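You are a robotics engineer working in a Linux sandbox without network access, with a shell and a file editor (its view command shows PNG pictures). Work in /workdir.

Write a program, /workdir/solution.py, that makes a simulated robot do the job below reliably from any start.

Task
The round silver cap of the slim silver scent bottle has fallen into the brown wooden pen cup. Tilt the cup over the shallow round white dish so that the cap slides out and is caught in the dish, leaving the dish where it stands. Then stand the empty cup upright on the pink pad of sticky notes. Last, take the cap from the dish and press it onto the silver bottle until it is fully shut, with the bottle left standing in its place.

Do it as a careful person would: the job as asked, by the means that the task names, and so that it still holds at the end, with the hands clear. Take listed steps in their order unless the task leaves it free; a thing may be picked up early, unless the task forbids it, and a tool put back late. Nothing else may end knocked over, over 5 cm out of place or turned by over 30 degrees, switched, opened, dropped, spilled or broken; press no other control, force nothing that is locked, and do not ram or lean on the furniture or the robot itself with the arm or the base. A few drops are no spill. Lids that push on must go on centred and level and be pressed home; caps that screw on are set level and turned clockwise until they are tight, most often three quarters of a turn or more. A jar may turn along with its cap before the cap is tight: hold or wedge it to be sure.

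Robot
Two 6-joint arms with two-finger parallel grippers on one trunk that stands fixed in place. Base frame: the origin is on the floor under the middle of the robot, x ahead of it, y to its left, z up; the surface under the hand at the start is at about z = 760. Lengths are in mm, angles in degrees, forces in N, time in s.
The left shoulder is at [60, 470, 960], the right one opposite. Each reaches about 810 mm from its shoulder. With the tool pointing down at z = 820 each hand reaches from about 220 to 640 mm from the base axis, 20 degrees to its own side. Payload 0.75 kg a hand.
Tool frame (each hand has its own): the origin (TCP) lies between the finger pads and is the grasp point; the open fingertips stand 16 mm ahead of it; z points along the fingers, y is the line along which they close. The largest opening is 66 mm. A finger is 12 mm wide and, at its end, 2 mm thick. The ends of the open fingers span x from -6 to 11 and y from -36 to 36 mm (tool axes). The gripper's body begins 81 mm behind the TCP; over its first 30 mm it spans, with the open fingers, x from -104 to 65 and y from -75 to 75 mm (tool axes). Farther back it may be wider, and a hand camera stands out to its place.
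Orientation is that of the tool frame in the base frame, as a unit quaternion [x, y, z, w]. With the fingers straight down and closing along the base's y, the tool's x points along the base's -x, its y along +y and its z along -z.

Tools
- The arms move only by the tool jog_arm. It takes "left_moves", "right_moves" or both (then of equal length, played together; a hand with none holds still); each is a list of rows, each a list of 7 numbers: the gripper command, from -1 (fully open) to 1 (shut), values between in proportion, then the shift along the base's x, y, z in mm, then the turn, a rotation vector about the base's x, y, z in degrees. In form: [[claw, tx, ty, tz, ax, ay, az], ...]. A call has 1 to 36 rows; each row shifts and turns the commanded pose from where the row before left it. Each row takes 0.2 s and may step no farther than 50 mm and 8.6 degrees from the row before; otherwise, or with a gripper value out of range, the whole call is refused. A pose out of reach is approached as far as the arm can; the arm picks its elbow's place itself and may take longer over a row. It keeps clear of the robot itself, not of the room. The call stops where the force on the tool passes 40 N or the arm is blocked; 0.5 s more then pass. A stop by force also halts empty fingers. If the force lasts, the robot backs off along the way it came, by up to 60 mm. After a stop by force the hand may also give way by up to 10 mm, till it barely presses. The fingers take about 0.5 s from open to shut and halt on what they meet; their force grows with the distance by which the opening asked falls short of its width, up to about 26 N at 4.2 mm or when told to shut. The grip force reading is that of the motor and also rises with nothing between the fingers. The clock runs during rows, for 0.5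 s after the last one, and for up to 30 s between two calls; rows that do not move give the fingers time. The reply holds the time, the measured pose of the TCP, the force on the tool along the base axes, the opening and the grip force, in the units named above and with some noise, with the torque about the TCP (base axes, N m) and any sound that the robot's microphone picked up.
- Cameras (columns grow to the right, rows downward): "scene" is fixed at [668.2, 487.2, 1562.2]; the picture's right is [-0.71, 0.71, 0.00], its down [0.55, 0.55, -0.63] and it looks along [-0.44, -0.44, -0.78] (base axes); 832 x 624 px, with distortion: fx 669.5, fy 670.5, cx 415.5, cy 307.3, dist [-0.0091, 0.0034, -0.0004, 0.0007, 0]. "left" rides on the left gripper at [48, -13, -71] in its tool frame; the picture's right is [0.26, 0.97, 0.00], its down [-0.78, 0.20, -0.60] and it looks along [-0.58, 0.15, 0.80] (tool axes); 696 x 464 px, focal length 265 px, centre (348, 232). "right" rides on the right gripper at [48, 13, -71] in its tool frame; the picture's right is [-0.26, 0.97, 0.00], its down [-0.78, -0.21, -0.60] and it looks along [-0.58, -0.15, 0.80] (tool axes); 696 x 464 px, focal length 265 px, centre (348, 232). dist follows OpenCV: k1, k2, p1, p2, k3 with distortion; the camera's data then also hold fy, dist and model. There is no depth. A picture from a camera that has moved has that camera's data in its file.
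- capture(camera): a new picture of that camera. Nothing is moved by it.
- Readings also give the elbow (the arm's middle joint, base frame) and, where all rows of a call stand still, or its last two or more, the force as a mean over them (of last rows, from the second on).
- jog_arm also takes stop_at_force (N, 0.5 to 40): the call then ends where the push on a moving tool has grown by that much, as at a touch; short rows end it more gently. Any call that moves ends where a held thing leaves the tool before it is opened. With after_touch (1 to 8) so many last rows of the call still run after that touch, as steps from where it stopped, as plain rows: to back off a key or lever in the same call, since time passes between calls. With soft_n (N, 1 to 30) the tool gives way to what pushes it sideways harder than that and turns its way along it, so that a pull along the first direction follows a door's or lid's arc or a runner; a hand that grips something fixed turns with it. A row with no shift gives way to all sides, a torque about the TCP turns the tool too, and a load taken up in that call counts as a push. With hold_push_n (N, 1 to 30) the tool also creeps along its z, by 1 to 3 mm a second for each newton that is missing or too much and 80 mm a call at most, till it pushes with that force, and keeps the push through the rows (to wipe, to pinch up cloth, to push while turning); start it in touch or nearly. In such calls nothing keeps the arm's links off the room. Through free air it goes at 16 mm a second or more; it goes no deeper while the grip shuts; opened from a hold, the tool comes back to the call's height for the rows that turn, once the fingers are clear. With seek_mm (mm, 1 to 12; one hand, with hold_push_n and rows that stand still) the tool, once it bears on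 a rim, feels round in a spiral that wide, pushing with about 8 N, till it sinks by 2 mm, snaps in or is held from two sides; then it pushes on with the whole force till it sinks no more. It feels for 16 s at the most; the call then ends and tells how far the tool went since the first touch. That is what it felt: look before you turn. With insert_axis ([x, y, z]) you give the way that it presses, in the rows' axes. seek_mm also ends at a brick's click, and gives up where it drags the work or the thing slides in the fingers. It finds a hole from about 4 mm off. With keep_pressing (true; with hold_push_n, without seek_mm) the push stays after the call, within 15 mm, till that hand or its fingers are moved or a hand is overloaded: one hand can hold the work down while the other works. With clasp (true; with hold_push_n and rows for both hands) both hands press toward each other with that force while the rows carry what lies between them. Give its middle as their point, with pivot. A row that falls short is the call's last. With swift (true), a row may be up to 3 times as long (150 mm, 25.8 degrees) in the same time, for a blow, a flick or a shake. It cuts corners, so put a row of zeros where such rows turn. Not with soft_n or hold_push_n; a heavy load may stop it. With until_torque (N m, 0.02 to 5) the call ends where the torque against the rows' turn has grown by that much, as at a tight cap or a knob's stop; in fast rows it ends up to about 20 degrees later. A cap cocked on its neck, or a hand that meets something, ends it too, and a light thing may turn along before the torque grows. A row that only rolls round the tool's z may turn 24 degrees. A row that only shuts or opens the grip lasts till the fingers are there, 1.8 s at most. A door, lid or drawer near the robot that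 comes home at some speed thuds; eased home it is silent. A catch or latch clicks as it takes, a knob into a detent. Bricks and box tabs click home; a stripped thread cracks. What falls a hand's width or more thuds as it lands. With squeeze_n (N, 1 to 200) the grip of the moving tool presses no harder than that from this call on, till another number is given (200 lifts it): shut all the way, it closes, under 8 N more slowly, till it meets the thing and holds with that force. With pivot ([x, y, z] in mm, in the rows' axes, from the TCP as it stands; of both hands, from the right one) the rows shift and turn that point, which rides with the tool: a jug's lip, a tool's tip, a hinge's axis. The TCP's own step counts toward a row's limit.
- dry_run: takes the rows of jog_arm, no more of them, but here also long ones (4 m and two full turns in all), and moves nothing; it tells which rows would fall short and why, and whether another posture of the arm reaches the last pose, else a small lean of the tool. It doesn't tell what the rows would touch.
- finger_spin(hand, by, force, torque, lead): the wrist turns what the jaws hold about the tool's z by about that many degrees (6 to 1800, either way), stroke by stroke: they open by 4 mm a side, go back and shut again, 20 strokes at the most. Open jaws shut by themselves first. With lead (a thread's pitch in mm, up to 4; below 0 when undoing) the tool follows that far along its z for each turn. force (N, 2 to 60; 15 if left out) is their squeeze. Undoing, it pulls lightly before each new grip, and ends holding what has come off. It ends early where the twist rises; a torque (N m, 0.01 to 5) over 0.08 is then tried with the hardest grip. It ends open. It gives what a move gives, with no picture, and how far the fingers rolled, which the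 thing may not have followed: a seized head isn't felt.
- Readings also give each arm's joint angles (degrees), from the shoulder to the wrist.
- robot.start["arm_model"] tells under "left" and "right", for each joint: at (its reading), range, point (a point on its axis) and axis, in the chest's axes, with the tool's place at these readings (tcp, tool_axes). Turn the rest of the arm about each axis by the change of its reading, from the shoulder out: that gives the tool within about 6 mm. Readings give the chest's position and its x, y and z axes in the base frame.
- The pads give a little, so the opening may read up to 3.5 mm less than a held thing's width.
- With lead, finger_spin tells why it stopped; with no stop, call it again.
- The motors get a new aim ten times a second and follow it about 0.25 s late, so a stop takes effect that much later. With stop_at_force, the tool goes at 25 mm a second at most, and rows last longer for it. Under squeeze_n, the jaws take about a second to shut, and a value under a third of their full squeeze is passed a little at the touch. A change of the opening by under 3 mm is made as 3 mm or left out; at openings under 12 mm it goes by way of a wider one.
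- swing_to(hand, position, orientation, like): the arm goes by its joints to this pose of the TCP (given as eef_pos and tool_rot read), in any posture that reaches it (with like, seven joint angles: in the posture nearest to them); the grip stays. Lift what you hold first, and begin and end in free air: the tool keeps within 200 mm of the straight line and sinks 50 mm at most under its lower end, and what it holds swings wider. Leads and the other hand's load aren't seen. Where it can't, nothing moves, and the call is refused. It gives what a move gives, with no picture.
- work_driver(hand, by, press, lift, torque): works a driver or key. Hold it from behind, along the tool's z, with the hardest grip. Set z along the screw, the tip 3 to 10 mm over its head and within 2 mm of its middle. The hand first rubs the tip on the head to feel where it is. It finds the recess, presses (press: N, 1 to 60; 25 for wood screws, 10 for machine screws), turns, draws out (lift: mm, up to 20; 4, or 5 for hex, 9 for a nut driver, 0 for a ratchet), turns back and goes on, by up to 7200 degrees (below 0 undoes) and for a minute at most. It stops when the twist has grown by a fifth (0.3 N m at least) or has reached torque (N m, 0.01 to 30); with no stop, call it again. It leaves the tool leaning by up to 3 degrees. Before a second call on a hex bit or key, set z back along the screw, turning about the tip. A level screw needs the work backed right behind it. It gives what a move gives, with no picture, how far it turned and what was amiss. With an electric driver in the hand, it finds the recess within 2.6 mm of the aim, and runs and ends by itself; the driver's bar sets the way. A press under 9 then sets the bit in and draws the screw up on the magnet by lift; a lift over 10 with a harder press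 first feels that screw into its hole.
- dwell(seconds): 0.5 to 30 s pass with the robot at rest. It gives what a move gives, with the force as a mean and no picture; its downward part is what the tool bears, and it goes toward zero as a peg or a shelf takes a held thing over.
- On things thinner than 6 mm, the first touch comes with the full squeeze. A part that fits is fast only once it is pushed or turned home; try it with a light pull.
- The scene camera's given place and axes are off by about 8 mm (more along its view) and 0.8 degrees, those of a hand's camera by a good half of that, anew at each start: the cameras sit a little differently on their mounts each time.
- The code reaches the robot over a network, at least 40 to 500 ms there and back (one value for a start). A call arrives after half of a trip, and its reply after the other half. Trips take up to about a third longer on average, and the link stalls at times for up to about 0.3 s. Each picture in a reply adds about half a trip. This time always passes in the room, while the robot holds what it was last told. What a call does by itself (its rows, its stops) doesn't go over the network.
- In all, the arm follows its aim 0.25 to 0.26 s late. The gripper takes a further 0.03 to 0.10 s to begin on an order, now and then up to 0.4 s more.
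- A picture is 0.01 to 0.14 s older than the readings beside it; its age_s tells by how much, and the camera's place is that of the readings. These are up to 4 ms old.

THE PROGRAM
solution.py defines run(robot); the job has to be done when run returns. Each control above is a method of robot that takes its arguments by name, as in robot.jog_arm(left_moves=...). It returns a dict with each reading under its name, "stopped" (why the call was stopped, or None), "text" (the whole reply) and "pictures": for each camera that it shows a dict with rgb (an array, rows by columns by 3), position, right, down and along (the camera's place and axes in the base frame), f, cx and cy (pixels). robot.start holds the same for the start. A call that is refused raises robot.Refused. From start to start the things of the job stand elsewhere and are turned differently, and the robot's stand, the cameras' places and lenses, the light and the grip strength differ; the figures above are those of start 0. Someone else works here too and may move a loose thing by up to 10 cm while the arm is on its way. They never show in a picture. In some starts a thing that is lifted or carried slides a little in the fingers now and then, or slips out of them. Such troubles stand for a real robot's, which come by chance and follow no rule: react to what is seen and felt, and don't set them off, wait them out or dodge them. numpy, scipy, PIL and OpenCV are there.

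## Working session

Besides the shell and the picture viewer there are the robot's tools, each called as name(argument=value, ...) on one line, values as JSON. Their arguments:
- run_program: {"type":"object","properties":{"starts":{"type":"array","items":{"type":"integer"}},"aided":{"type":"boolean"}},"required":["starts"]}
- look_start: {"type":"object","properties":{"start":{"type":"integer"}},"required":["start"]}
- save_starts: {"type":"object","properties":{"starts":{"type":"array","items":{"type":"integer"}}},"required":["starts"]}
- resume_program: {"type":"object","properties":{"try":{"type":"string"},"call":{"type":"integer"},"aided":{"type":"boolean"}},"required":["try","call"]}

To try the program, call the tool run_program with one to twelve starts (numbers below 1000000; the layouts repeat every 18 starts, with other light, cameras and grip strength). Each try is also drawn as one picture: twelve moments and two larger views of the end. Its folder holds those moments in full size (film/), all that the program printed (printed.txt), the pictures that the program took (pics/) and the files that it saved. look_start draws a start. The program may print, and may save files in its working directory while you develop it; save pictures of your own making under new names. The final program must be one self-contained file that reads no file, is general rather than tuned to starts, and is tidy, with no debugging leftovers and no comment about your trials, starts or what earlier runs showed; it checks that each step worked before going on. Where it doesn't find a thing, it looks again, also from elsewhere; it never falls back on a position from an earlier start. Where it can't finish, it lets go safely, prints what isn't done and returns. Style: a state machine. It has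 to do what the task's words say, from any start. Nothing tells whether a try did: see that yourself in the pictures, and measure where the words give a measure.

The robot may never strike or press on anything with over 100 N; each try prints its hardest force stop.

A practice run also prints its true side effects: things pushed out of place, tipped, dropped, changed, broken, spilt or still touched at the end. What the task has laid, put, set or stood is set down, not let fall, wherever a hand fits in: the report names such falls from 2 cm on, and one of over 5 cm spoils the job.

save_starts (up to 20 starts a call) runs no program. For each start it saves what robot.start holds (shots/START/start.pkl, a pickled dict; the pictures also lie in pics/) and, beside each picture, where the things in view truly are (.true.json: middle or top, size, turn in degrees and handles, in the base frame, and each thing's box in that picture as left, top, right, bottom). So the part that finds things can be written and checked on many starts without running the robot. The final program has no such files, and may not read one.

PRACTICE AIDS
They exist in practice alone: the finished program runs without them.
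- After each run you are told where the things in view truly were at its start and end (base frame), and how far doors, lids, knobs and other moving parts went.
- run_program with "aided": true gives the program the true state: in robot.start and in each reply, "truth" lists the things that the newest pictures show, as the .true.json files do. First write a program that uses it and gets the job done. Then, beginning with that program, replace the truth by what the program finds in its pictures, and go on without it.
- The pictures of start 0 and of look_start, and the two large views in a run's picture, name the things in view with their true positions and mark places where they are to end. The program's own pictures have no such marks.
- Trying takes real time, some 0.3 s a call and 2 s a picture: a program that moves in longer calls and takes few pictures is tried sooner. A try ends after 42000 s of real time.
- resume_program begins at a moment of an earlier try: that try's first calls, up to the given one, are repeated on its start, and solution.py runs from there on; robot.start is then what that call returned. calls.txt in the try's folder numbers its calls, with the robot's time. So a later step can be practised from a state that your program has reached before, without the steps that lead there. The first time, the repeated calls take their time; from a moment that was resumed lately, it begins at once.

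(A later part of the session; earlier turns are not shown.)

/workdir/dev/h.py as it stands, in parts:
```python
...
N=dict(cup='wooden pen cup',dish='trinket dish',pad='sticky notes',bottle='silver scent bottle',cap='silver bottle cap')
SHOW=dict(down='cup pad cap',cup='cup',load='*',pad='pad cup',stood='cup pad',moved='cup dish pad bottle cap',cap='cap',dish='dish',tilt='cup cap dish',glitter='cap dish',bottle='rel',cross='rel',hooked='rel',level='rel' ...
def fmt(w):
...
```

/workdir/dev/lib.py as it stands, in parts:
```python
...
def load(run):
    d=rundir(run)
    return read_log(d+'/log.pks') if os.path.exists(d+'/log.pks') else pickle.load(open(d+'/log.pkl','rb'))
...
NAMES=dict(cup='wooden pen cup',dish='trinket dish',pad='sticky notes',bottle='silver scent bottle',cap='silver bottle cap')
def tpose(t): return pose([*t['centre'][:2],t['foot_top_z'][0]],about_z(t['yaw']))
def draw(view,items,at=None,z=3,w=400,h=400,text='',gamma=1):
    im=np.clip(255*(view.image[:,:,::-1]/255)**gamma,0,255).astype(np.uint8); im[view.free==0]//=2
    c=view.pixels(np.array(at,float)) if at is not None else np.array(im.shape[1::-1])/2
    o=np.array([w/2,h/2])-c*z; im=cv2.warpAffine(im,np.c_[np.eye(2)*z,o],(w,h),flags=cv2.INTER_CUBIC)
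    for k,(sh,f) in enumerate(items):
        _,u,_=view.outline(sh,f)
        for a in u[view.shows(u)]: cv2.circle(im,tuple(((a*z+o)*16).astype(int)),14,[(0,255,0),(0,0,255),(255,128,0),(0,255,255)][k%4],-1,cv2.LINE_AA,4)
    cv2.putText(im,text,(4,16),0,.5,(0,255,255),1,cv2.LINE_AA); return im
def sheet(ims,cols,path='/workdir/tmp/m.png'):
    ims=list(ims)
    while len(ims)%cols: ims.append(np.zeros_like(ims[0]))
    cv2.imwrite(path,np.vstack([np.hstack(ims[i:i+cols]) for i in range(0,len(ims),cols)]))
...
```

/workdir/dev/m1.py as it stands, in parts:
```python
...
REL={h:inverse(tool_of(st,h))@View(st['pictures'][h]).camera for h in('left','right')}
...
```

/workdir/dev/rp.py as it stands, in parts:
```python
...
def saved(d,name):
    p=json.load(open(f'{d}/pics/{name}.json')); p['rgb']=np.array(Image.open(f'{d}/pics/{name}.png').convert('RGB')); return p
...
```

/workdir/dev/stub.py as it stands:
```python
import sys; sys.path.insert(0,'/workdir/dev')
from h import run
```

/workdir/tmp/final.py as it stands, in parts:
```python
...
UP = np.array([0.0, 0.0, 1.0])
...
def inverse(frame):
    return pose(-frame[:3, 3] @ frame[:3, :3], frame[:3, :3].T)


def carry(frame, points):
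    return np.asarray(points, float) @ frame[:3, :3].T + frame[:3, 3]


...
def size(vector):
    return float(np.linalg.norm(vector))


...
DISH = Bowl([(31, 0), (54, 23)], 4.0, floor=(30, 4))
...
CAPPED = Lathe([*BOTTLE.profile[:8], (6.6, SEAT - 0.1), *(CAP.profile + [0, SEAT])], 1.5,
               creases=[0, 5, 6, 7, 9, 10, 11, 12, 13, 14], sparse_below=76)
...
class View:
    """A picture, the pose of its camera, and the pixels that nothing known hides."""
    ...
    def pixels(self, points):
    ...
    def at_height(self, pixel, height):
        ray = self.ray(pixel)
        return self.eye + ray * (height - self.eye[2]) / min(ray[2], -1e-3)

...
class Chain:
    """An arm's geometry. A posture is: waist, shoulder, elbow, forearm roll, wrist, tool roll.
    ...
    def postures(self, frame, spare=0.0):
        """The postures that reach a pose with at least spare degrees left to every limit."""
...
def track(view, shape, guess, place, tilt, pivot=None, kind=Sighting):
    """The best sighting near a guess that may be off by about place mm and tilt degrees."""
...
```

run_program(starts=[700,701,702,703,704,705,706,707,708,709,710,711])

```text
start 700: the program ran to its end; ended at 525 s after 227 calls; force stops 0; side effects: none; picture: runs/087_start700/film.png
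truly, at the start (base frame, mm): wooden pen cup middle [341.0, 176.0, 812.0], turned -26.0 degrees; trinket dish middle [355.0, 47.0, 772.0], turned -10.0 degrees; sticky notes middle [302.0, 380.0, 765.0], turned 169.0 degrees; silver scent bottle middle [420.0, -135.0, 819.0], turned 121.0 degrees; silver bottle cap middle [341.0, 176.0, 787.0], turned -26.0 degrees; mobile phone middle [525.0, 475.0, 765.0], turned 76.0 degrees; mug middle [595.0, -280.0, 807.0], turned -80.0 degrees; mug middle [665.0, -180.0, 807.0], turned -125.0 degrees; creased handkerchief middle [668.0, 147.0, 777.0], its own corners [[526.0, 285.0, 778.0], [528.0, 26.0, 780.0], [793.0, 20.0, 777.0], [791.0, 279.0, 781.0]], 100% lying open; teaspoon middle [490.0, -320.0, 767.0], turned -78.0 degrees; table ironing board middle [665.0, 150.0, 768.0], turned -90.0 degrees
truly, at the end (base frame, mm): wooden pen cup middle [305.0, 370.0, 822.0], turned -24.0 degrees; trinket dish middle [340.0, 51.0, 772.0], turned -13.0 degrees; sticky notes middle [302.0, 380.0, 765.0], turned 169.0 degrees; silver scent bottle middle [420.0, -135.0, 819.0], turned 121.0 degrees; silver bottle cap middle [420.0, -135.0, 886.0], turned 118.0 degrees; teaspoon middle [490.0, -320.0, 767.0], turned -78.0 degrees; mobile phone middle [525.0, 475.0, 765.0], turned 76.0 degrees
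truly, parts that move: iron heat dial turns from 0 (shut) to 270 (open) degrees: 0 at the start, 0 to 0 on the way, 0 at the end; dial turns from 0 (shut) to 355 (open) degrees: 0 at the start, 0 to 0 on the way, 0 at the end; kettle switch turns from 0 (shut) to 14 (open) degrees: 0 at the start, 0 to 0 on the way, 0 at the end
Done: tilting the cap out of the cup into the dish
Done: standing the cup on the pad
Done: pressing the cap home on the bottle

start 701: the program ran to its end; ended at 531 s after 254 calls; force stops 0; side effects: none; picture: runs/087_start701/film.png
truly, at the start (base frame, mm): wooden pen cup middle [397.0, 133.0, 812.0], turned -86.0 degrees; trinket dish middle [472.0, -9.0, 772.0], turned -107.0 degrees; sticky notes middle [457.0, 238.0, 765.0], turned -90.0 degrees; silver scent bottle middle [420.0, -122.0, 819.0], turned 131.0 degrees; silver bottle cap middle [397.0, 133.0, 787.0], turned -86.0 degrees; mobile phone middle [575.0, 425.0, 765.0], turned 76.0 degrees; mug middle [645.0, -330.0, 807.0], turned -80.0 degrees
truly, at the end (base frame, mm): wooden pen cup middle [463.0, 236.0, 822.0], turned -33.0 degrees; trinket dish middle [473.0, -10.0, 772.0], turned -107.0 degrees; sticky notes middle [457.0, 238.0, 765.0], turned -90.0 degrees; silver scent bottle middle [420.0, -122.0, 819.0], turned 131.0 degrees; silver bottle cap middle [420.0, -122.0, 886.0], turned 171.0 degrees; teaspoon middle [540.0, -370.0, 767.0], turned -78.0 degrees
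truly, parts that move: dial turns from 0 (shut) to 355 (open) degrees: 0 at the start, 0 to 0 on the way, 0 at the end; kettle switch turns from 0 (shut) to 14 (open) degrees: 0 at the start, 0 to 0 on the way, 0 at the end; kettle lid turns from 0 (shut) to 82 (open) degrees: -0 at the start, -0 to -0 on the way, -0 at the end; spray bottle trigger turns from 0 (shut) to 20 (open) degrees: -0 at the start, -0 to -0 on the way, -0 at the end; desk fan vanes turns from 0 (shut) to 180 (open) degrees: 0 at the start, 0 to 0 on the way, 0 at the end
Setback in take_cap: the left arm cannot make a straight move.
Done: tilting the cap out of the cup into the dish
Done: standing the cup on the pad
Done: pressing the cap home on the bottle

start 702: the program ran to its end; ended at 430 s after 197 calls; force stops 0; side effects: none; picture: runs/087_start702/film.png
truly, at the start (base frame, mm): wooden pen cup middle [451.0, 201.0, 812.0], turned -167.0 degrees; trinket dish middle [405.0, 81.0, 772.0], turned 174.0 degrees; sticky notes middle [421.0, 358.0, 765.0], turned 78.0 degrees; silver scent bottle middle [357.0, -24.0, 819.0], turned -131.0 degrees; silver bottle cap middle [451.0, 201.0, 787.0], turned -167.0 degrees; mobile phone middle [525.0, 475.0, 765.0], turned 76.0 degrees; power bank middle [515.0, 575.0, 771.0], turned 108.0 degrees; grey lead plug middle [641.0, 438.0, 763.0], turned 113.0 degrees; creased handkerchief middle [668.0, 147.0, 777.0], its own corners [[526.0, 285.0, 778.0], [528.0, 26.0, 780.0], [793.0, 20.0, 777.0], [791.0, 279.0, 781.0]], 100% lying open; table ironing board middle [665.0, 150.0, 768.0], turned -90.0 degrees
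truly, at the end (base frame, mm): wooden pen cup middle [424.0, 355.0, 822.0], turned -150.0 degrees; trinket dish middle [406.0, 79.0, 772.0], turned 174.0 degrees; sticky notes middle [421.0, 358.0, 765.0], turned 78.0 degrees; silver scent bottle middle [357.0, -24.0, 819.0], turned -131.0 degrees; teaspoon middle [490.0, -320.0, 767.0], turned -78.0 degrees; mobile phone middle [525.0, 475.0, 765.0], turned 76.0 degrees; power bank middle [515.0, 575.0, 771.0], turned 108.0 degrees; sponge middle [540.0, -610.0, 776.0]
truly, parts that move: dial turns from 0 (shut) to 355 (open) degrees: 0 at the start, 0 to 0 on the way, 0 at the end
Done: tilting the cap out of the cup into the dish
Done: standing the cup on the pad
Done: pressing the cap home on the bottle

start 703: the program ran to its end; ended at 347 s after 153 calls; force stops 0; side effects: none; picture: runs/087_start703/film.png
truly, at the start (base frame, mm): wooden pen cup middle [376.0, 305.0, 812.0], turned 68.0 degrees; trinket dish middle [344.0, 154.0, 772.0], turned 90.0 degrees; sticky notes middle [368.0, 562.0, 765.0], turned 72.0 degrees; silver scent bottle middle [363.0, -66.0, 819.0], turned -52.0 degrees; spray bottle trigger middle [664.0, -474.0, 985.0], turned to -0.0 degrees (shut 0.0, open 20.0); sponge middle [540.0, -510.0, 776.0]; lid middle [670.0, -360.0, 970.0], turned -90.0 degrees; spray bottle middle [670.0, -510.0, 895.0], turned -80.0 degrees; water bottle middle [670.0, -360.0, 866.0], turned -90.0 degrees; teaspoon middle [490.0, -220.0, 767.0], turned -78.0 degrees; lid middle [705.0, -250.0, 913.0], turned 35.0 degrees; silver bottle cap middle [376.0, 305.0, 787.0], turned 68.0 degrees; mug middle [595.0, -180.0, 807.0], turned -80.0 degrees; desk fan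 vanes middle [825.0, -431.0, 1025.0], turned to 0.0 degrees (shut 0.0, open 180.0); coffee jar middle [705.0, -250.0, 841.0], turned 35.0 degrees
truly, at the end (base frame, mm): wooden pen cup middle [370.0, 558.0, 822.0], turned 76.0 degrees; trinket dish middle [344.0, 161.0, 772.0], turned 92.0 degrees; sticky notes middle [368.0, 562.0, 765.0], turned 72.0 degrees; silver scent bottle middle [363.0, -66.0, 819.0], turned -52.0 degrees; sponge middle [540.0, -510.0, 776.0]; mobile phone middle [525.0, 575.0, 765.0], turned 76.0 degrees
truly, parts that move: spray bottle trigger turns from 0 (shut) to 20 (open) degrees: -0 at the start, -0 to -0 on the way, -0 at the end; desk fan vanes turns from 0 (shut) to 180 (open) degrees: 0 at the start, 0 to 0 on the way, 0 at the end; dial turns from 0 (shut) to 355 (open) degrees: 0 at the start, 0 to 0 on the way, 0 at the end; iron heat dial turns from 0 (shut) to 270 (open) degrees: 0 at the start, 0 to 0 on the way, 0 at the end; kettle switch turns from 0 (shut) to 14 (open) degrees: 0 at the start, 0 to 0 on the way, 0 at the end
Done: tilting the cap out of the cup into the dish
Done: standing the cup on the pad
Done: pressing the cap home on the bottle

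start 704: the program ran to its end; ended at 286 s after 171 calls; force stops 0; side effects: none; picture: runs/087_start704/film.png
truly, at the start (base frame, mm): wooden pen cup middle [422.0, 152.0, 812.0], turned -168.0 degrees; trinket dish middle [495.0, 41.0, 772.0], turned -1.0 degrees; sticky notes middle [561.0, 240.0, 765.0], turned 6.0 degrees; silver scent bottle middle [429.0, -139.0, 819.0], turned -4.0 degrees; silver bottle cap middle [422.0, 152.0, 787.0], turned -168.0 degrees; mobile phone middle [625.0, 375.0, 765.0], turned 76.0 degrees
truly, at the end (base frame, mm): wooden pen cup middle [563.0, 236.0, 822.0], turned -115.0 degrees; trinket dish middle [495.0, 41.0, 772.0], turned -1.0 degrees; sticky notes middle [561.0, 240.0, 765.0], turned 5.0 degrees; silver scent bottle middle [429.0, -139.0, 819.0], turned -4.0 degrees; silver bottle cap middle [429.0, -139.0, 886.0], turned 62.0 degrees
truly, parts that move: spray bottle trigger turns from 0 (shut) to 20 (open) degrees: -0 at the start, -0 to -0 on the way, -0 at the end; dial turns from 0 (shut) to 355 (open) degrees: 0 at the start, 0 to 0 on the way, 0 at the end; kettle switch turns from 0 (shut) to 14 (open) degrees: 0 at the start, 0 to 0 on the way, 0 at the end
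Done: tilting the cap out of the cup into the dish
Done: standing the cup on the pad
Done: pressing the cap home on the bottle

start 705: the program ran to its end; ended at 469 s after 206 calls; force stops 0; side effects: none; picture: runs/087_start705/film.png
truly, at the start (base frame, mm): wooden pen cup middle [423.0, 146.0, 812.0], turned -28.0 degrees; trinket dish middle [466.0, -8.0, 772.0], turned 115.0 degrees; sticky notes middle [443.0, 295.0, 765.0], turned -96.0 degrees; silver scent bottle middle [471.0, -178.0, 819.0], turned -50.0 degrees; silver bottle cap middle [423.0, 146.0, 787.0], turned -29.0 degrees
truly, at the end (base frame, mm): wooden pen cup middle [445.0, 293.0, 822.0], turned -10.0 degrees; trinket dish middle [466.0, -8.0, 772.0], turned 115.0 degrees; sticky notes middle [443.0, 295.0, 765.0], turned -96.0 degrees; silver scent bottle middle [470.0, -178.0, 819.0], turned -50.0 degrees; silver bottle cap middle [470.0, -178.0, 886.0], turned 140.0 degrees
truly, parts that move: dial turns from 0 (shut) to 355 (open) degrees: 0 at the start, 0 to 0 on the way, 0 at the end
Done: tilting the cap out of the cup into the dish
Done: standing the cup on the pad
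Done: pressing the cap home on the bottle

start 706: the program ran to its end; ended at 388 s after 213 calls; force stops 0; side effects: none; picture: runs/087_start706/film.png
truly, at the start (base frame, mm): wooden pen cup middle [456.0, 66.0, 812.0], turned 24.0 degrees; trinket dish middle [384.0, -84.0, 772.0], turned 162.0 degrees; sticky notes middle [361.0, 178.0, 765.0], turned 98.0 degrees; silver scent bottle middle [524.0, -176.0, 819.0], turned 146.0 degrees; silver bottle cap middle [456.0, 66.0, 787.0], turned 24.0 degrees; mobile phone middle [575.0, 325.0, 765.0], turned 76.0 degrees
truly, at the end (base frame, mm): wooden pen cup middle [361.0, 176.0, 822.0], turned -15.0 degrees; trinket dish middle [384.0, -85.0, 772.0], turned 161.0 degrees; sticky notes middle [361.0, 178.0, 765.0], turned 98.0 degrees; silver scent bottle middle [522.0, -175.0, 819.0], turned 145.0 degrees; teaspoon middle [540.0, -470.0, 767.0], turned -78.0 degrees
truly, parts that move: dial turns from 0 (shut) to 355 (open) degrees: 0 at the start, 0 to 0 on the way, 0 at the end; kettle lid turns from 0 (shut) to 82 (open) degrees: -0 at the start, -0 to -0 on the way, -0 at the end; kettle switch turns from 0 (shut) to 14 (open) degrees: 0 at the start, 0 to 0 on the way, 0 at the end
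Done: tilting the cap out of the cup into the dish
Done: standing the cup on the pad
Done: pressing the cap home on the bottle

start 707: the program ran to its end; ended at 458 s after 205 calls; force stops 0; side effects: none; picture: runs/087_start707/film.png
truly, at the start (base frame, mm): wooden pen cup middle [479.0, 24.0, 812.0], turned -53.0 degrees; trinket dish middle [406.0, -117.0, 772.0], turned -71.0 degrees; sticky notes middle [458.0, 144.0, 765.0], turned -135.0 degrees; silver scent bottle middle [514.0, -184.0, 819.0], turned -45.0 degrees; silver bottle cap middle [479.0, 24.0, 787.0], turned -53.0 degrees; mobile phone middle [625.0, 275.0, 765.0], turned 76.0 degrees; mug middle [695.0, -480.0, 807.0], turned -80.0 degrees
truly, at the end (base frame, mm): wooden pen cup middle [463.0, 138.0, 822.0], turned -51.0 degrees; trinket dish middle [406.0, -117.0, 772.0], turned -71.0 degrees; sticky notes middle [458.0, 144.0, 765.0], turned -135.0 degrees; silver scent bottle middle [512.0, -185.0, 819.0], turned -49.0 degrees; silver bottle cap middle [512.0, -185.0, 886.0], turned 172.0 degrees
truly, parts that move: dial turns from 0 (shut) to 355 (open) degrees: 0 at the start, 0 to 0 on the way, 0 at the end
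Done: tilting the cap out of the cup into the dish
Done: standing the cup on the pad
Done: pressing the cap home on the bottle

start 708: the program ran to its end; ended at 311 s after 163 calls; force stops 0; side effects: none; picture: runs/087_start708/film.png
truly, at the start (base frame, mm): wooden pen cup middle [398.0, 193.0, 812.0], turned -29.0 degrees; trinket dish middle [425.0, 26.0, 772.0], turned 64.0 degrees; sticky notes middle [454.0, 423.0, 765.0], turned -52.0 degrees; silver scent bottle middle [404.0, -135.0, 819.0], turned -45.0 degrees; silver bottle cap middle [398.0, 193.0, 787.0], turned -29.0 degrees
truly, at the end (base frame, mm): wooden pen cup middle [458.0, 418.0, 822.0], turned 21.0 degrees; trinket dish middle [425.0, 26.0, 772.0], turned 64.0 degrees; sticky notes middle [454.0, 423.0, 765.0], turned -52.0 degrees; silver scent bottle middle [401.0, -132.0, 819.0], turned -46.0 degrees; silver bottle cap middle [401.0, -132.0, 886.0], turned -96.0 degrees
Done: tilting the cap out of the cup into the dish
Done: standing the cup on the pad
Done: pressing the cap home on the bottle

start 709: the program ran to its end; ended at 407 s after 225 calls; force stops 0; side effects: none; picture: runs/087_start709/film.png
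truly, at the start (base frame, mm): wooden pen cup middle [330.0, 295.0, 812.0], turned 45.0 degrees; trinket dish middle [375.0, 143.0, 772.0], turned -117.0 degrees; sticky notes middle [361.0, 501.0, 765.0], turned 121.0 degrees; silver scent bottle middle [456.0, -53.0, 819.0], turned 171.0 degrees; spray bottle trigger middle [664.0, -474.0, 985.0], turned to -0.0 degrees (shut 0.0, open 20.0); sponge middle [540.0, -510.0, 776.0]; lid middle [670.0, -360.0, 970.0], turned -90.0 degrees; spray bottle middle [670.0, -510.0, 895.0], turned -80.0 degrees; water bottle middle [670.0, -360.0, 866.0], turned -90.0 degrees; teaspoon middle [490.0, -220.0, 767.0], turned -78.0 degrees; mobile phone middle [525.0, 575.0, 765.0], turned 76.0 degrees; lid middle [705.0, -250.0, 913.0], turned 35.0 degrees; power bank middle [515.0, 675.0, 771.0], turned 108.0 degrees; grey lead plug middle [641.0, 538.0, 763.0], turned 113.0 degrees; desk fan vanes middle [825.0, -431.0, 1025.0], turned to 0.0 degrees (shut 0.0, open 180.0); mug middle [595.0, -180.0, 807.0], turned -80.0 degrees
truly, at the end (base frame, mm): wooden pen cup middle [361.0, 501.0, 822.0], turned -177.0 degrees; trinket dish middle [381.0, 145.0, 772.0], turned -115.0 degrees; sticky notes middle [361.0, 501.0, 765.0], turned 121.0 degrees; silver scent bottle middle [454.0, -54.0, 819.0], turned 174.0 degrees; sponge middle [540.0, -510.0, 776.0]; mobile phone middle [525.0, 575.0, 765.0], turned 76.0 degrees
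truly, parts that move: spray bottle trigger turns from 0 (shut) to 20 (open) degrees: -0 at the start, -0 to -0 on the way, -0 at the end; desk fan vanes turns from 0 (shut) to 180 (open) degrees: 0 at the start, 0 to 0 on the way, 0 at the end; dial turns from 0 (shut) to 355 (open) degrees: 0 at the start, 0 to 0 on the way, 0 at the end; kettle switch turns from 0 (shut) to 14 (open) degrees: 0 at the start, 0 to 0 on the way, 0 at the end; kettle lid turns from 0 (shut) to 82 (open) degrees: -0 at the start, -0 to -0 on the way, -0 at the end
Done: tilting the cap out of the cup into the dish
Done: standing the cup on the pad
Done: pressing the cap home on the bottle

start 710: the program ran to its end; ended at 305 s after 184 calls; force stops 0; side effects: none; picture: runs/087_start710/film.png
truly, at the start (base frame, mm): wooden pen cup middle [608.0, 241.0, 812.0], turned 174.0 degrees; trinket dish middle [498.0, 70.0, 772.0], turned -82.0 degrees; sticky notes middle [496.0, 363.0, 765.0], turned -142.0 degrees; silver scent bottle middle [436.0, -60.0, 819.0], turned -161.0 degrees; silver bottle cap middle [608.0, 241.0, 787.0], turned 174.0 degrees
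truly, at the end (base frame, mm): wooden pen cup middle [501.0, 364.0, 822.0], turned -177.0 degrees; trinket dish middle [498.0, 70.0, 772.0], turned -82.0 degrees; sticky notes middle [496.0, 363.0, 765.0], turned -142.0 degrees; silver scent bottle middle [437.0, -61.0, 819.0], turned -161.0 degrees
truly, parts that move: dial turns from 0 (shut) to 355 (open) degrees: 0 at the start, 0 to 0 on the way, 0 at the end
Done: tilting the cap out of the cup into the dish
Done: standing the cup on the pad
Done: pressing the cap home on the bottle

start 711: the program ran to its end; ended at 353 s after 169 calls; force stops 0; side effects: none; picture: runs/087_start711/film.png
truly, at the start (base frame, mm): wooden pen cup middle [355.0, 146.0, 812.0], turned -105.0 degrees; trinket dish middle [361.0, -25.0, 772.0], turned -16.0 degrees; sticky notes middle [424.0, 334.0, 765.0], turned -124.0 degrees; silver scent bottle middle [476.0, -137.0, 819.0], turned -52.0 degrees; silver bottle cap middle [355.0, 146.0, 787.0], turned -105.0 degrees; mobile phone middle [575.0, 425.0, 765.0], turned 76.0 degrees; creased handkerchief middle [718.0, 97.0, 777.0], its own corners [[576.0, 235.0, 778.0], [578.0, -24.0, 780.0], [843.0, -30.0, 777.0], [841.0, 229.0, 781.0]], 100% lying open; table ironing board middle [715.0, 100.0, 768.0], turned -90.0 degrees
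truly, at the end (base frame, mm): wooden pen cup middle [429.0, 324.0, 822.0], turned -51.0 degrees; trinket dish middle [361.0, -25.0, 772.0], turned -16.0 degrees; sticky notes middle [425.0, 334.0, 765.0], turned -124.0 degrees; silver scent bottle middle [475.0, -137.0, 819.0], turned -52.0 degrees
truly, parts that move: dial turns from 0 (shut) to 355 (open) degrees: 0 at the start, 0 to 0 on the way, 0 at the end; kitchen scale tare button slides from 0 (shut) to 2 (open) mm: -0 at the start, -0 to -0 on the way, -0 at the end; kettle switch turns from 0 (shut) to 14 (open) degrees: 0 at the start, 0 to 0 on the way, 0 at the end; kettle lid turns from 0 (shut) to 82 (open) degrees: -0 at the start, -0 to -0 on the way, -0 at the end
Done: tilting the cap out of the cup into the dish
Done: standing the cup on the pad
Done: pressing the cap home on the bottle
```

```bash
cd /workdir; ls runs/087_start702/film runs/087_start702; ls runs/087_start702/pics | tail -8; cat dev/m1.py | head -30; sed -n 1,400p runs/087_start700/calls.txt | cut -c1-110 | awk 'NR>55 && NR<150' | paste - - | cut -c1-200
```

```text
runs/087_start702:
calls.txt
film
film.png
pics
printed.txt
solution.py

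runs/087_start702/film:
00_0s.png
01_12s.png
02_47s.png
03_74s.png
04_105s.png
05_131s.png
06_161s.png
07_210s.png
08_269s.png
09_317s.png
10_394s.png
11_430s.png
193_left.json
193_left.png
196_left.json
196_left.png
199_left.json
199_left.png
227_scene.json
227_scene.png
from lib import *
from rp import saved
st,_=shot(0)
REL={h:inverse(tool_of(st,h))@View(st['pictures'][h]).camera for h in('left','right')}
def calib_view(d,h):
    name=sorted(os.path.basename(f)[:-4] for f in glob.glob(f'{d}/pics/*_{h}.png'))[1]
    v=View(saved(d,name)); return v,v.camera@inverse(REL[h])
def old(v,tool,F):
    seeds=[shifted(tool,k*unit(tool[:3,3]-v.eye)) for k in range(-9,10,3)]
    return sorted([refine([v],F,s,Prior(tool,5,.5)) for s in sweep(v,F,seeds,35,3)],key=lambda f:-v.agreement(F,f)[0])
if __name__=='__main__':
    ims=[]
    for h in('left','right'):
        v,tool=calib_view('/workdir/runs/055_start403',h); F=Fingers(66.1); fits=old(v,tool,F)
        for f in fits: print(h,v.agreement(F,f),(inverse(f)@tool)[:3,3])
        ims.append(draw(v,[(F,fits[0]),(F,tool)],z=1.4,w=980,h=650,gamma=.7))
    sheet(ims,2)
56 148.7 s jog_arm	57 149.8 s jog_arm
58 150.9 s jog_arm	59 151.3 s capture
60 154.4 s jog_arm	61 156.1 s jog_arm
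62 159.3 s jog_arm	63 159.6 s capture
64 167.2 s jog_arm	65 168.6 s swing_to
66 174.3 s jog_arm	67 174.7 s capture
68 182.2 s jog_arm	69 184.4 s swing_to
70 187.2 s jog_arm	71 187.5 s capture
72 192.8 s jog_arm	73 194.5 s swing_to
74 199.9 s jog_arm	75 208.1 s jog_arm
76 209.2 s jog_arm	77 209.5 s capture
78 236.5 s jog_arm	79 237.8 s jog_arm
80 245.7 s jog_arm	81 247.3 s jog_arm
82 247.7 s capture	83 251.6 s jog_arm
84 252.0 s capture	85 253.7 s jog_arm
86 254.7 s jog_arm	87 255.1 s capture
88 256.6 s jog_arm	89 257.0 s capture
90 258.5 s jog_arm	91 260.2 s jog_arm
92 262.2 s jog_arm	93 262.5 s capture
94 268.7 s jog_arm	95 271.2 s swing_to
96 272.6 s swing_to	97 276.4 s jog_arm
98 276.8 s capture	99 280.4 s jog_arm
100 280.8 s capture	101 282.8 s jog_arm
102 283.2 s capture	103 285.3 s jog_arm
104 287.0 s jog_arm	105 289.5 s jog_arm
106 293.1 s jog_arm	107 294.6 s swing_to
108 299.4 s jog_arm	109 299.9 s capture
110 307.6 s jog_arm	111 309.6 s swing_to
112 312.0 s jog_arm	113 312.4 s capture
114 317.6 s jog_arm	115 319.4 s swing_to
116 324.7 s jog_arm	117 332.9 s jog_arm
118 334.6 s jog_arm	119 334.9 s capture
120 344.2 s jog_arm	121 345.8 s jog_arm
122 346.2 s capture	123 350.1 s jog_arm
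124 350.4 s capture	125 352.4 s jog_arm
126 353.5 s jog_arm	127 353.8 s capture
128 355.8 s jog_arm	129 356.9 s jog_arm
130 357.3 s capture	131 358.8 s jog_arm
132 360.0 s jog_arm	133 361.0 s jog_arm
134 362.1 s jog_arm	135 363.2 s jog_arm
136 364.2 s jog_arm	137 365.4 s jog_arm
138 366.5 s jog_arm	139 367.6 s jog_arm
140 369.3 s jog_arm	141 371.3 s jog_arm
142 371.7 s capture	143 378.0 s jog_arm
144 379.9 s swing_to	145 381.1 s swing_to
146 384.4 s jog_arm	147 384.8 s capture
148 399.7 s jog_arm	149 401.4 s jog_arm
```

View /workdir/runs/087_start700/film.png

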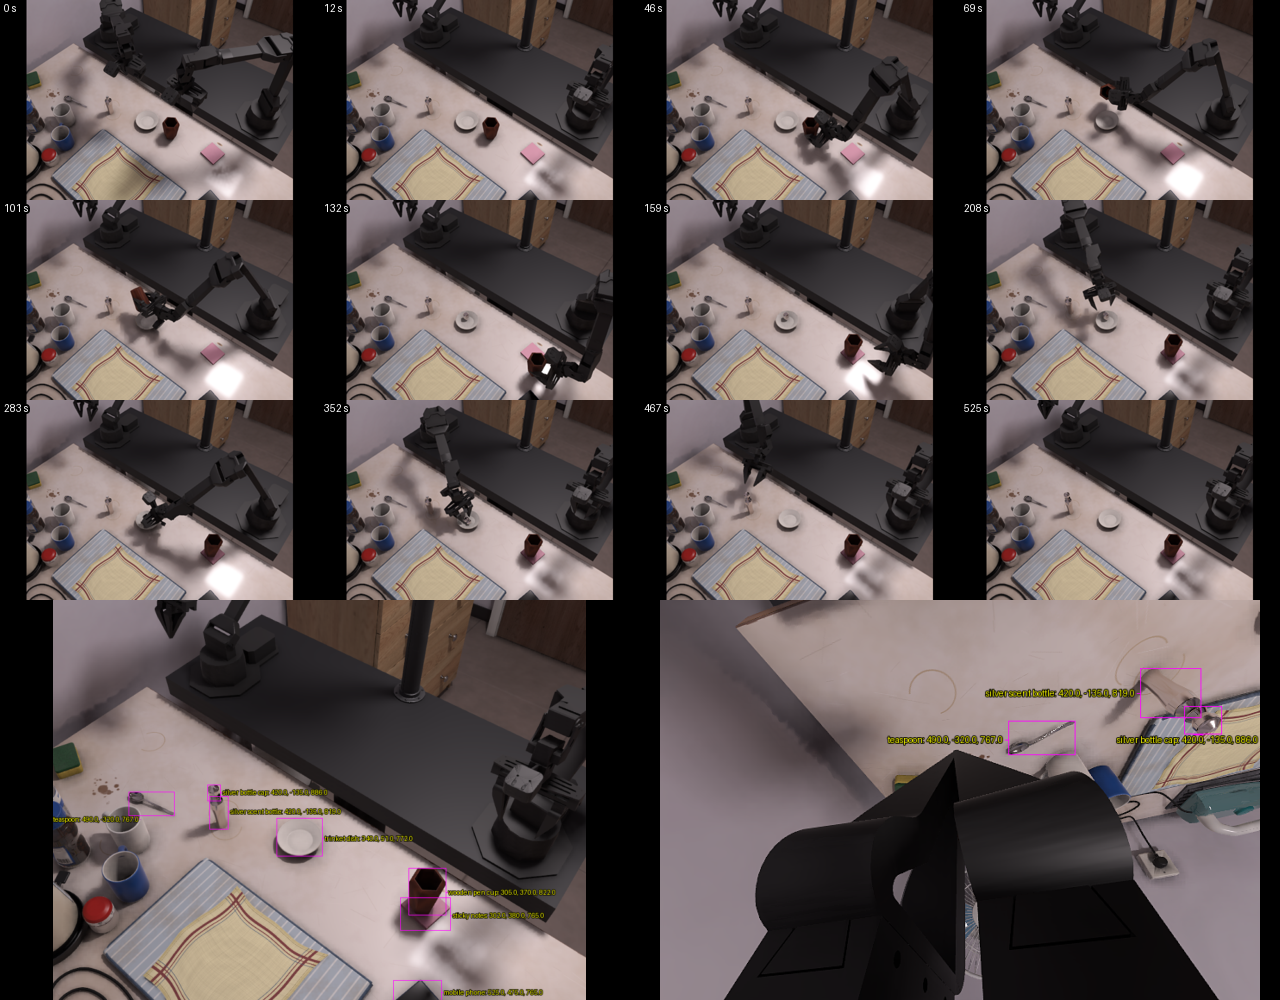

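```bash
cd /workdir/dev; cat > p15.py <<'E'
from lib import *
from rp import saved
cams,lay=pickle.load(open('/workdir/tmp/cams.pkl','rb'))
run=int(sys.argv[1]); ims=[]
for d in sorted(glob.glob(f'/workdir/runs/{run:03d}_*')):
    s=int(d.split('start')[-1]); p=saved(d,'000_scene'); L=lay[s%18]; out=[]; first=None
    for f in sorted(glob.glob(d+'/film/*.png'))[1:]:
        im=cv2.imread(f)[:,:,::-1]; v=View(dict(p,rgb=cv2.resize(im,p['rgb'].shape[1::-1])))
        g=first if first is not None else track(v,DISH,tpose(L[NAMES['dish']]),15,.7).frame
        se=track(v,DISH,g,6,.5); c=v.at_height(v.pixels(carry(se.frame,UP*23)),783)
        if first is None: first,c0=se.frame,c
        out.append(f"{os.path.basename(f)[3:-4]}:{size(c-c0):.0f}" +('?' if se.fit<.6 else ''))
    b=track(v,CAPPED,tpose(L[NAMES['bottle']]),15,.7)
    print(s,*out,'| capped fit %.2f'%b.fit)
    ims.append(draw(v,[],at=carry(b.frame,UP*75),z=3.2,w=260,h=300,text=str(s)))
sheet(ims,6)
E
python3 p15.py 87
```

```text
700 12s:0 46s:0 69s:1? 101s:16? 132s:0? 159s:0? 208s:2 283s:3? 352s:4? 467s:14 525s:13 | capped fit 0.12
701 23s:0 42s:0 68s:14? 103s:1? 134s:0? 179s:2? 231s:0 296s:2 384s:3? 477s:3? 531s:2 | capped fit 0.53
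702 12s:0 47s:9? 74s:5? 105s:5? 131s:0? 161s:5? 210s:5? 269s:1? 317s:4? 394s:5 430s:2 | capped fit 0.43
703 9s:0 37s:1 55s:1? 76s:12? 101s:3? 125s:1 146s:1 202s:6 250s:6? 312s:6 347s:5 | capped fit 0.51
704 9s:0 31s:0? 57s:3? 78s:13? 98s:10? 113s:3? 139s:11? 172s:3? 220s:2 259s:1? 286s:1 | capped fit 0.51
705 11s:0 36s:0 61s:0? 91s:5? 121s:0 150s:0 203s:14? 257s:1 340s:1? 421s:0 469s:0 | capped fit 0.55
706 21s:0? 37s:0? 60s:14? 92s:10? 109s:0? 127s:0? 158s:0? 204s:0? 284s:1? 339s:0? 388s:1 | capped fit 0.24
707 25s:0 45s:0? 69s:1 102s:15? 131s:1? 176s:2? 209s:2? 249s:2? 326s:1? 408s:0 458s:0 | capped fit 0.41
708 10s:0 38s:0? 56s:2? 78s:1? 107s:0 116s:0 154s:0 186s:0? 232s:2? 290s:0? 311s:1 | capped fit 0.22
709 18s:0 29s:0 53s:1 77s:9? 109s:3? 124s:3? 184s:9? 229s:2? 301s:6? 353s:5 407s:6 | capped fit 0.43
710 10s:0 37s:0 55s:16? 81s:19? 98s:0 122s:0? 150s:3? 190s:1 223s:0 279s:0 305s:0 | capped fit 0.41
711 11s:0 36s:0 57s:0? 82s:13? 107s:12? 130s:2? 155s:3? 207s:0 256s:2? 331s:0 353s:1 | capped fit 0.19
```

View /workdir/tmp/m.png

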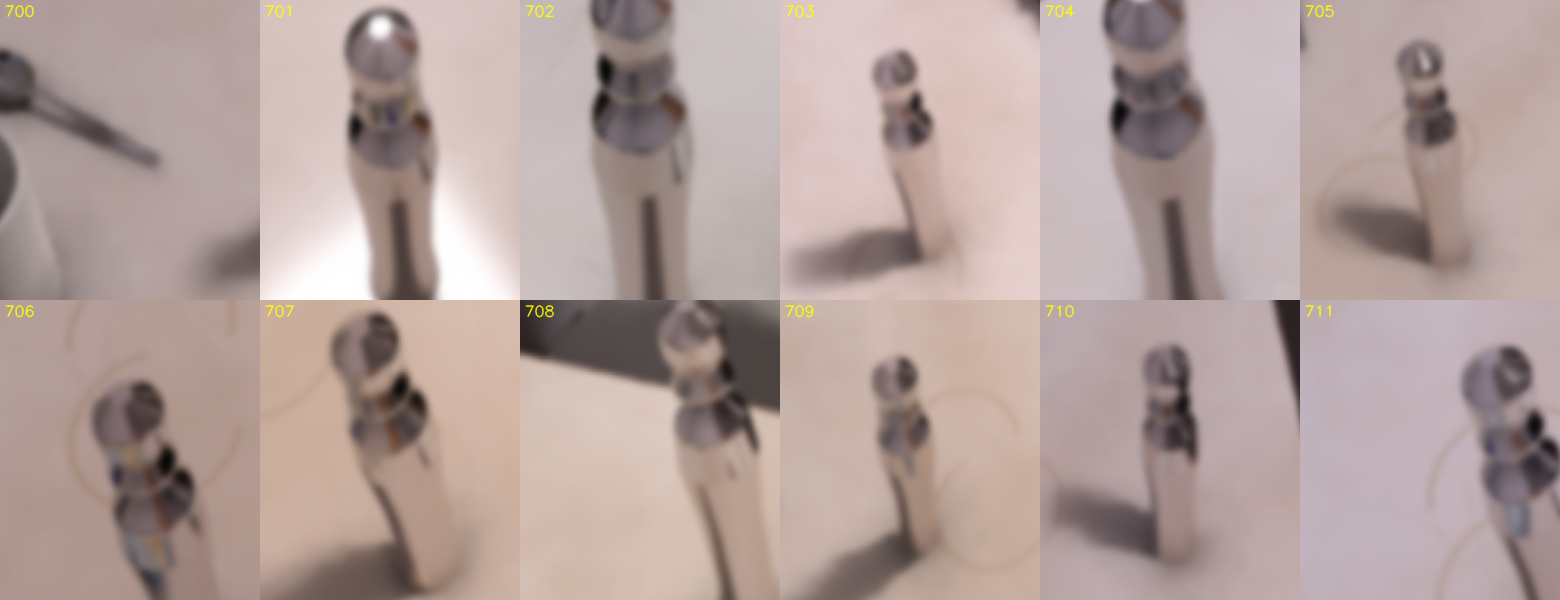

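```bash
cd /workdir/dev; ls ../runs/087_start700/pics | grep -E "^1[1-4].*png" | tr '\n' ' '; cat > p16.py <<'E'
from m1 import *
d='/workdir/runs/087_start700'; ims=[]
for f in sorted(glob.glob(d+'/pics/1[1-4]*_right.png')):
    n=os.path.basename(f)[:-4]; v=View(saved(d,n)); T=v.camera@inverse(REL['right']); print(n,T[:3,3],T[:3,2],[q.round(1) for q in Chain('right').postures(T,-10)])
    ims.append(draw(v,[],z=1,w=520,h=400,text=n))
sheet(ims[-9:],3)
E
python3 p16.py
```

```text
110_left.png 113_left.png 115_left.png 119_left.png 127_left.png 129_left.png 131_left.png 140_left.png 144_left.png Traceback (most recent call last):
  File "/workdir/dev/p16.py", line 6, in <module>
    sheet(ims[-9:],3)
    ~~~~~^^^^^^^^^^^^
  File "/workdir/dev/lib.py", line 30, in sheet
    cv2.imwrite(path,np.vstack([np.hstack(ims[i:i+cols]) for i in range(0,len(ims),cols)]))
                     ~~~~~~~~~^^^^^^^^^^^^^^^^^^^^^^^^^^^^^^^^^^^^^^^^^^^^^^^^^^^^^^^^^^^^
    return _nx.concatenate(arrs, 0, dtype=dtype, casting=casting)
           ~~~~~~~~~~~~~~~^^^^^^^^^^^^^^^^^^^^^^^^^^^^^^^^^^^^^^^
ValueError: need at least one array to concatenate
```

View /workdir/tmp/m.png

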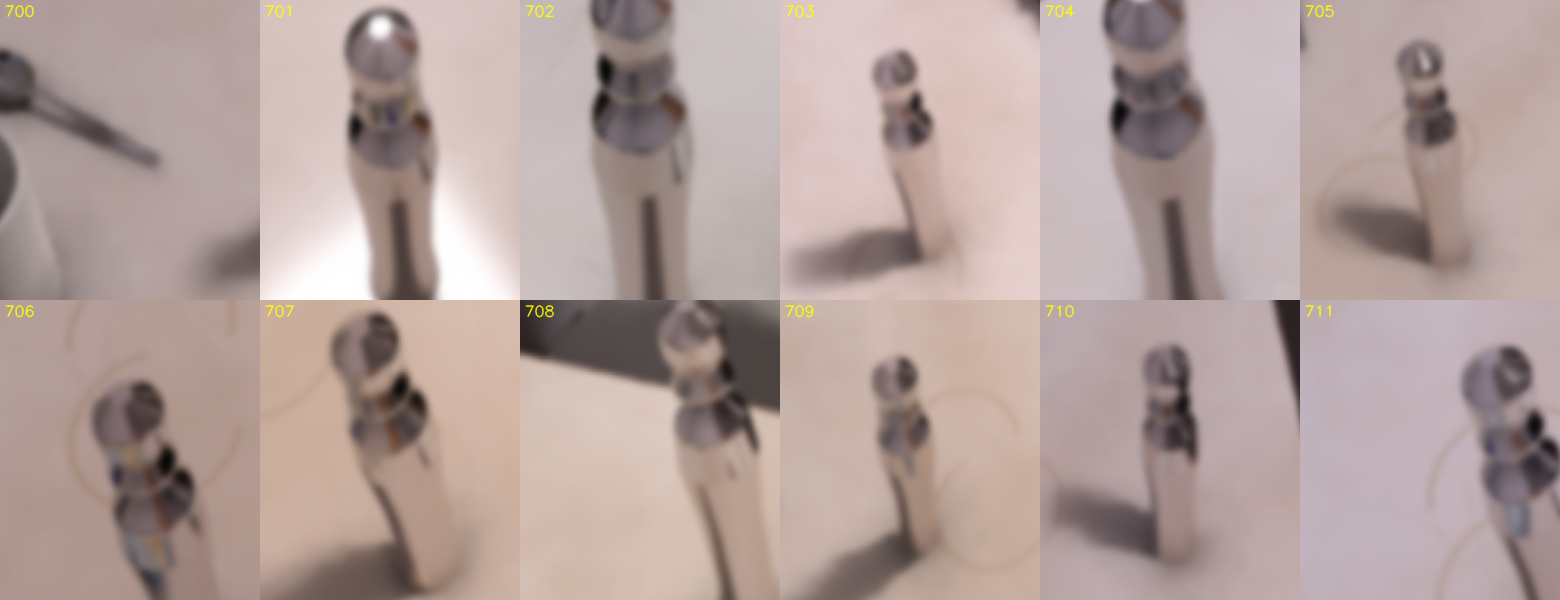

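```bash
cd /workdir/dev; ls ../runs/087_start700/pics | grep png | tr '\n' ' '; echo; cat > p16.py <<'E'
from m1 import *
d='/workdir/runs/087_start700'; ims=[]
caps=[int(l.split()[0]) for l in open(d+'/calls.txt') if 'capture' in l]
pics=[f for f in sorted(glob.glob(d+'/pics/*.png')) if '/000_' not in f]
print(len(caps),len(pics))
for c,f in zip(caps,pics):
    if not 105<c<146: continue
    n=os.path.basename(f)[:-4]; h=n[4:]; v=View(saved(d,n)); T=v.camera@inverse(REL[h]); print(c,n,T[:3,3],T[:3,2],T[:3,1],[q.round(1) for q in Chain(h).postures(T,-10)])
    ims.append(draw(v,[],z=1.2,w=520,h=440,text=f'{c} {h}'))
sheet(ims[-9:],3)
E
python3 p16.py
```

```text
000_left.png 000_right.png 000_scene.png 001_scene.png 002_left.png 004_right.png 008_scene.png 009_left.png 010_right.png 017_scene.png 018_left.png 022_left.png 024_left.png 027_left.png 034_left.png 040_left.png 041_scene.png 058_left.png 064_scene.png 066_left.png 067_scene.png 068_left.png 072_left.png 077_left.png 083_left.png 088_left.png 093_left.png 101_right.png 107_left.png 110_left.png 113_left.png 115_left.png 119_left.png 127_left.png 129_left.png 131_left.png 140_left.png 144_left.png 152_right.png 155_right.png 157_right.png 161_right.png 164_right.png 177_right.png 183_right.png 187_left.png 189_right.png 190_left.png 201_right.png 202_left.png 206_right.png 207_left.png 219_right.png 224_right.png 225_left.png 235_right.png 238_right.png 242_right.png 266_scene.png 
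56 56
109 140_left [342.28  65.72 852.92] [ 0.05 -0.07 -1.  ] [0.81 0.59 0.01] [array([55.2, 31.3, 85.1, -0.5, 58.7,  1.3])]
113 144_left [350.37  77.98 835.86] [ 0.07 -0.51 -0.86] [-0.53 -0.74  0.41] [array([ 46.2,  24.4, 107.9,  41.1,  27.9, 161.7]), array([  46.2,   24.4,  107.9, -138.9,  -27.9,  -18.3])]
119 152_right [334.45  12.2  825.04] [ 0.13  0.24 -0.96] [-0.87  0.49  0.  ] [array([60.3, 38.6, 79.1,  0.3, 46.3, -0.7])]
122 155_right [353.73  25.78 844.15] [ 0.01  0.16 -0.99] [ 1.   -0.07 -0.01] [array([ 57.7,  46.5,  59.2,   5.2,  66.2, 149.8]), array([  57.7,   46.5,   59.2, -174.8,  -66.2,  -30.2])]
124 157_right [358.95  26.48 811.77] [ 0.03  0.23 -0.97] [ 1.   -0.08  0.01] [array([ 56.9,  46.8,  65.9,   7.1,  55.1, 148. ]), array([  56.9,   46.8,   65.9, -172.9,  -55.1,  -32. ])]
127 161_right [357.12  31.3  793.21] [ 0.03  0.21 -0.98] [ 1.   -0.09  0.01] [array([ 57.6,  49.8,  63.7,   6.2,  55.3, 149.9]), array([  57.6,   49.8,   63.7, -173.8,  -55.3,  -30.1])]
130 164_right [353.65  33.88 787.18] [ 0.04  0.24 -0.97] [ 0.99 -0.17  0.  ] [array([ 58. ,  49.4,  66. ,   6.5,  51.8, 154.1]), array([  58. ,   49.4,   66. , -173.5,  -51.8,  -25.9])]
142 177_right [349.29  33.2  799.22] [ 0.04  0.25 -0.97] [ 0.98 -0.18 -0.  ] [array([ 58.2,  47.2,  67.9,   7. ,  51.3, 154.8]), array([  58.2,   47.2,   67.9, -173. ,  -51.3,  -25.2])]
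```

View /workdir/tmp/m.png

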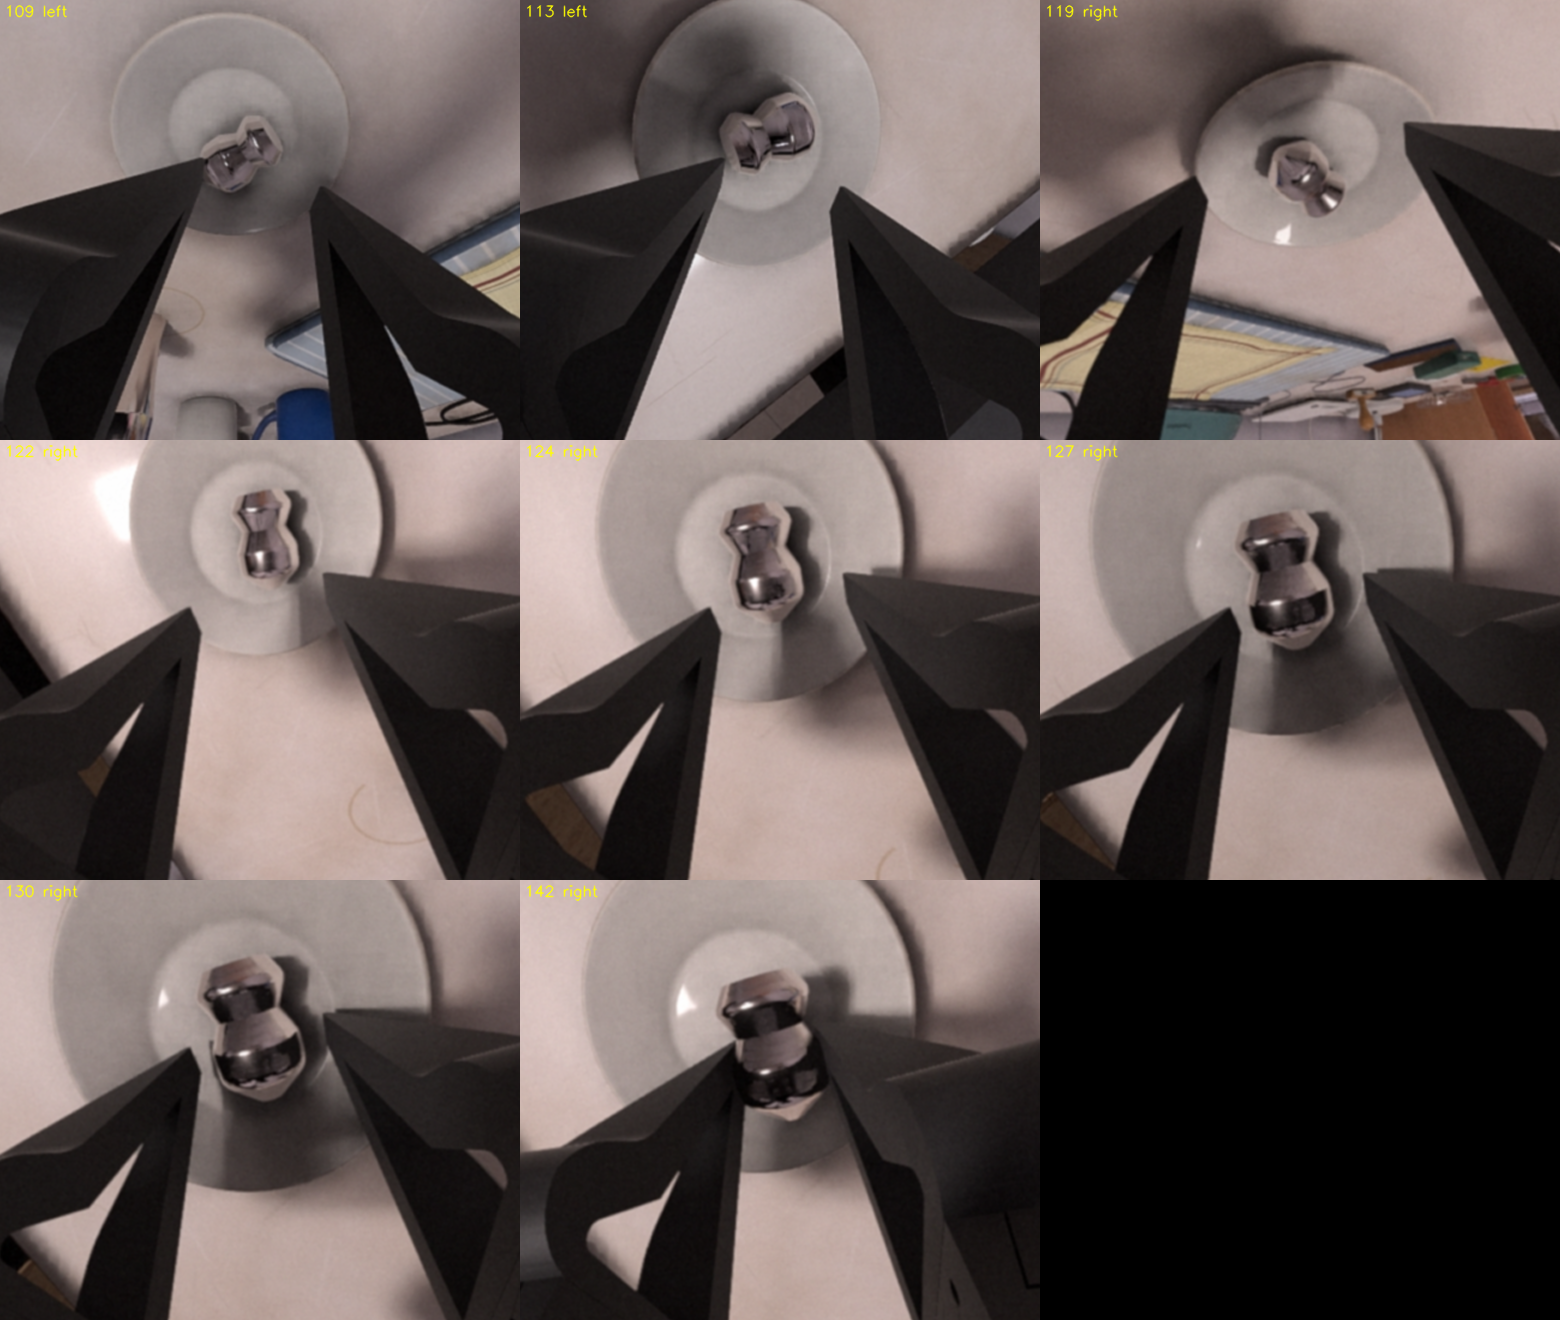

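```bash
cd /workdir; sed -i "s/cap='cap',dish='dish'/cap='cap dish',purchase='dish',dish='dish'/" dev/h.py; cp dev/stub.py solution.py
```

```text
(no output)
```

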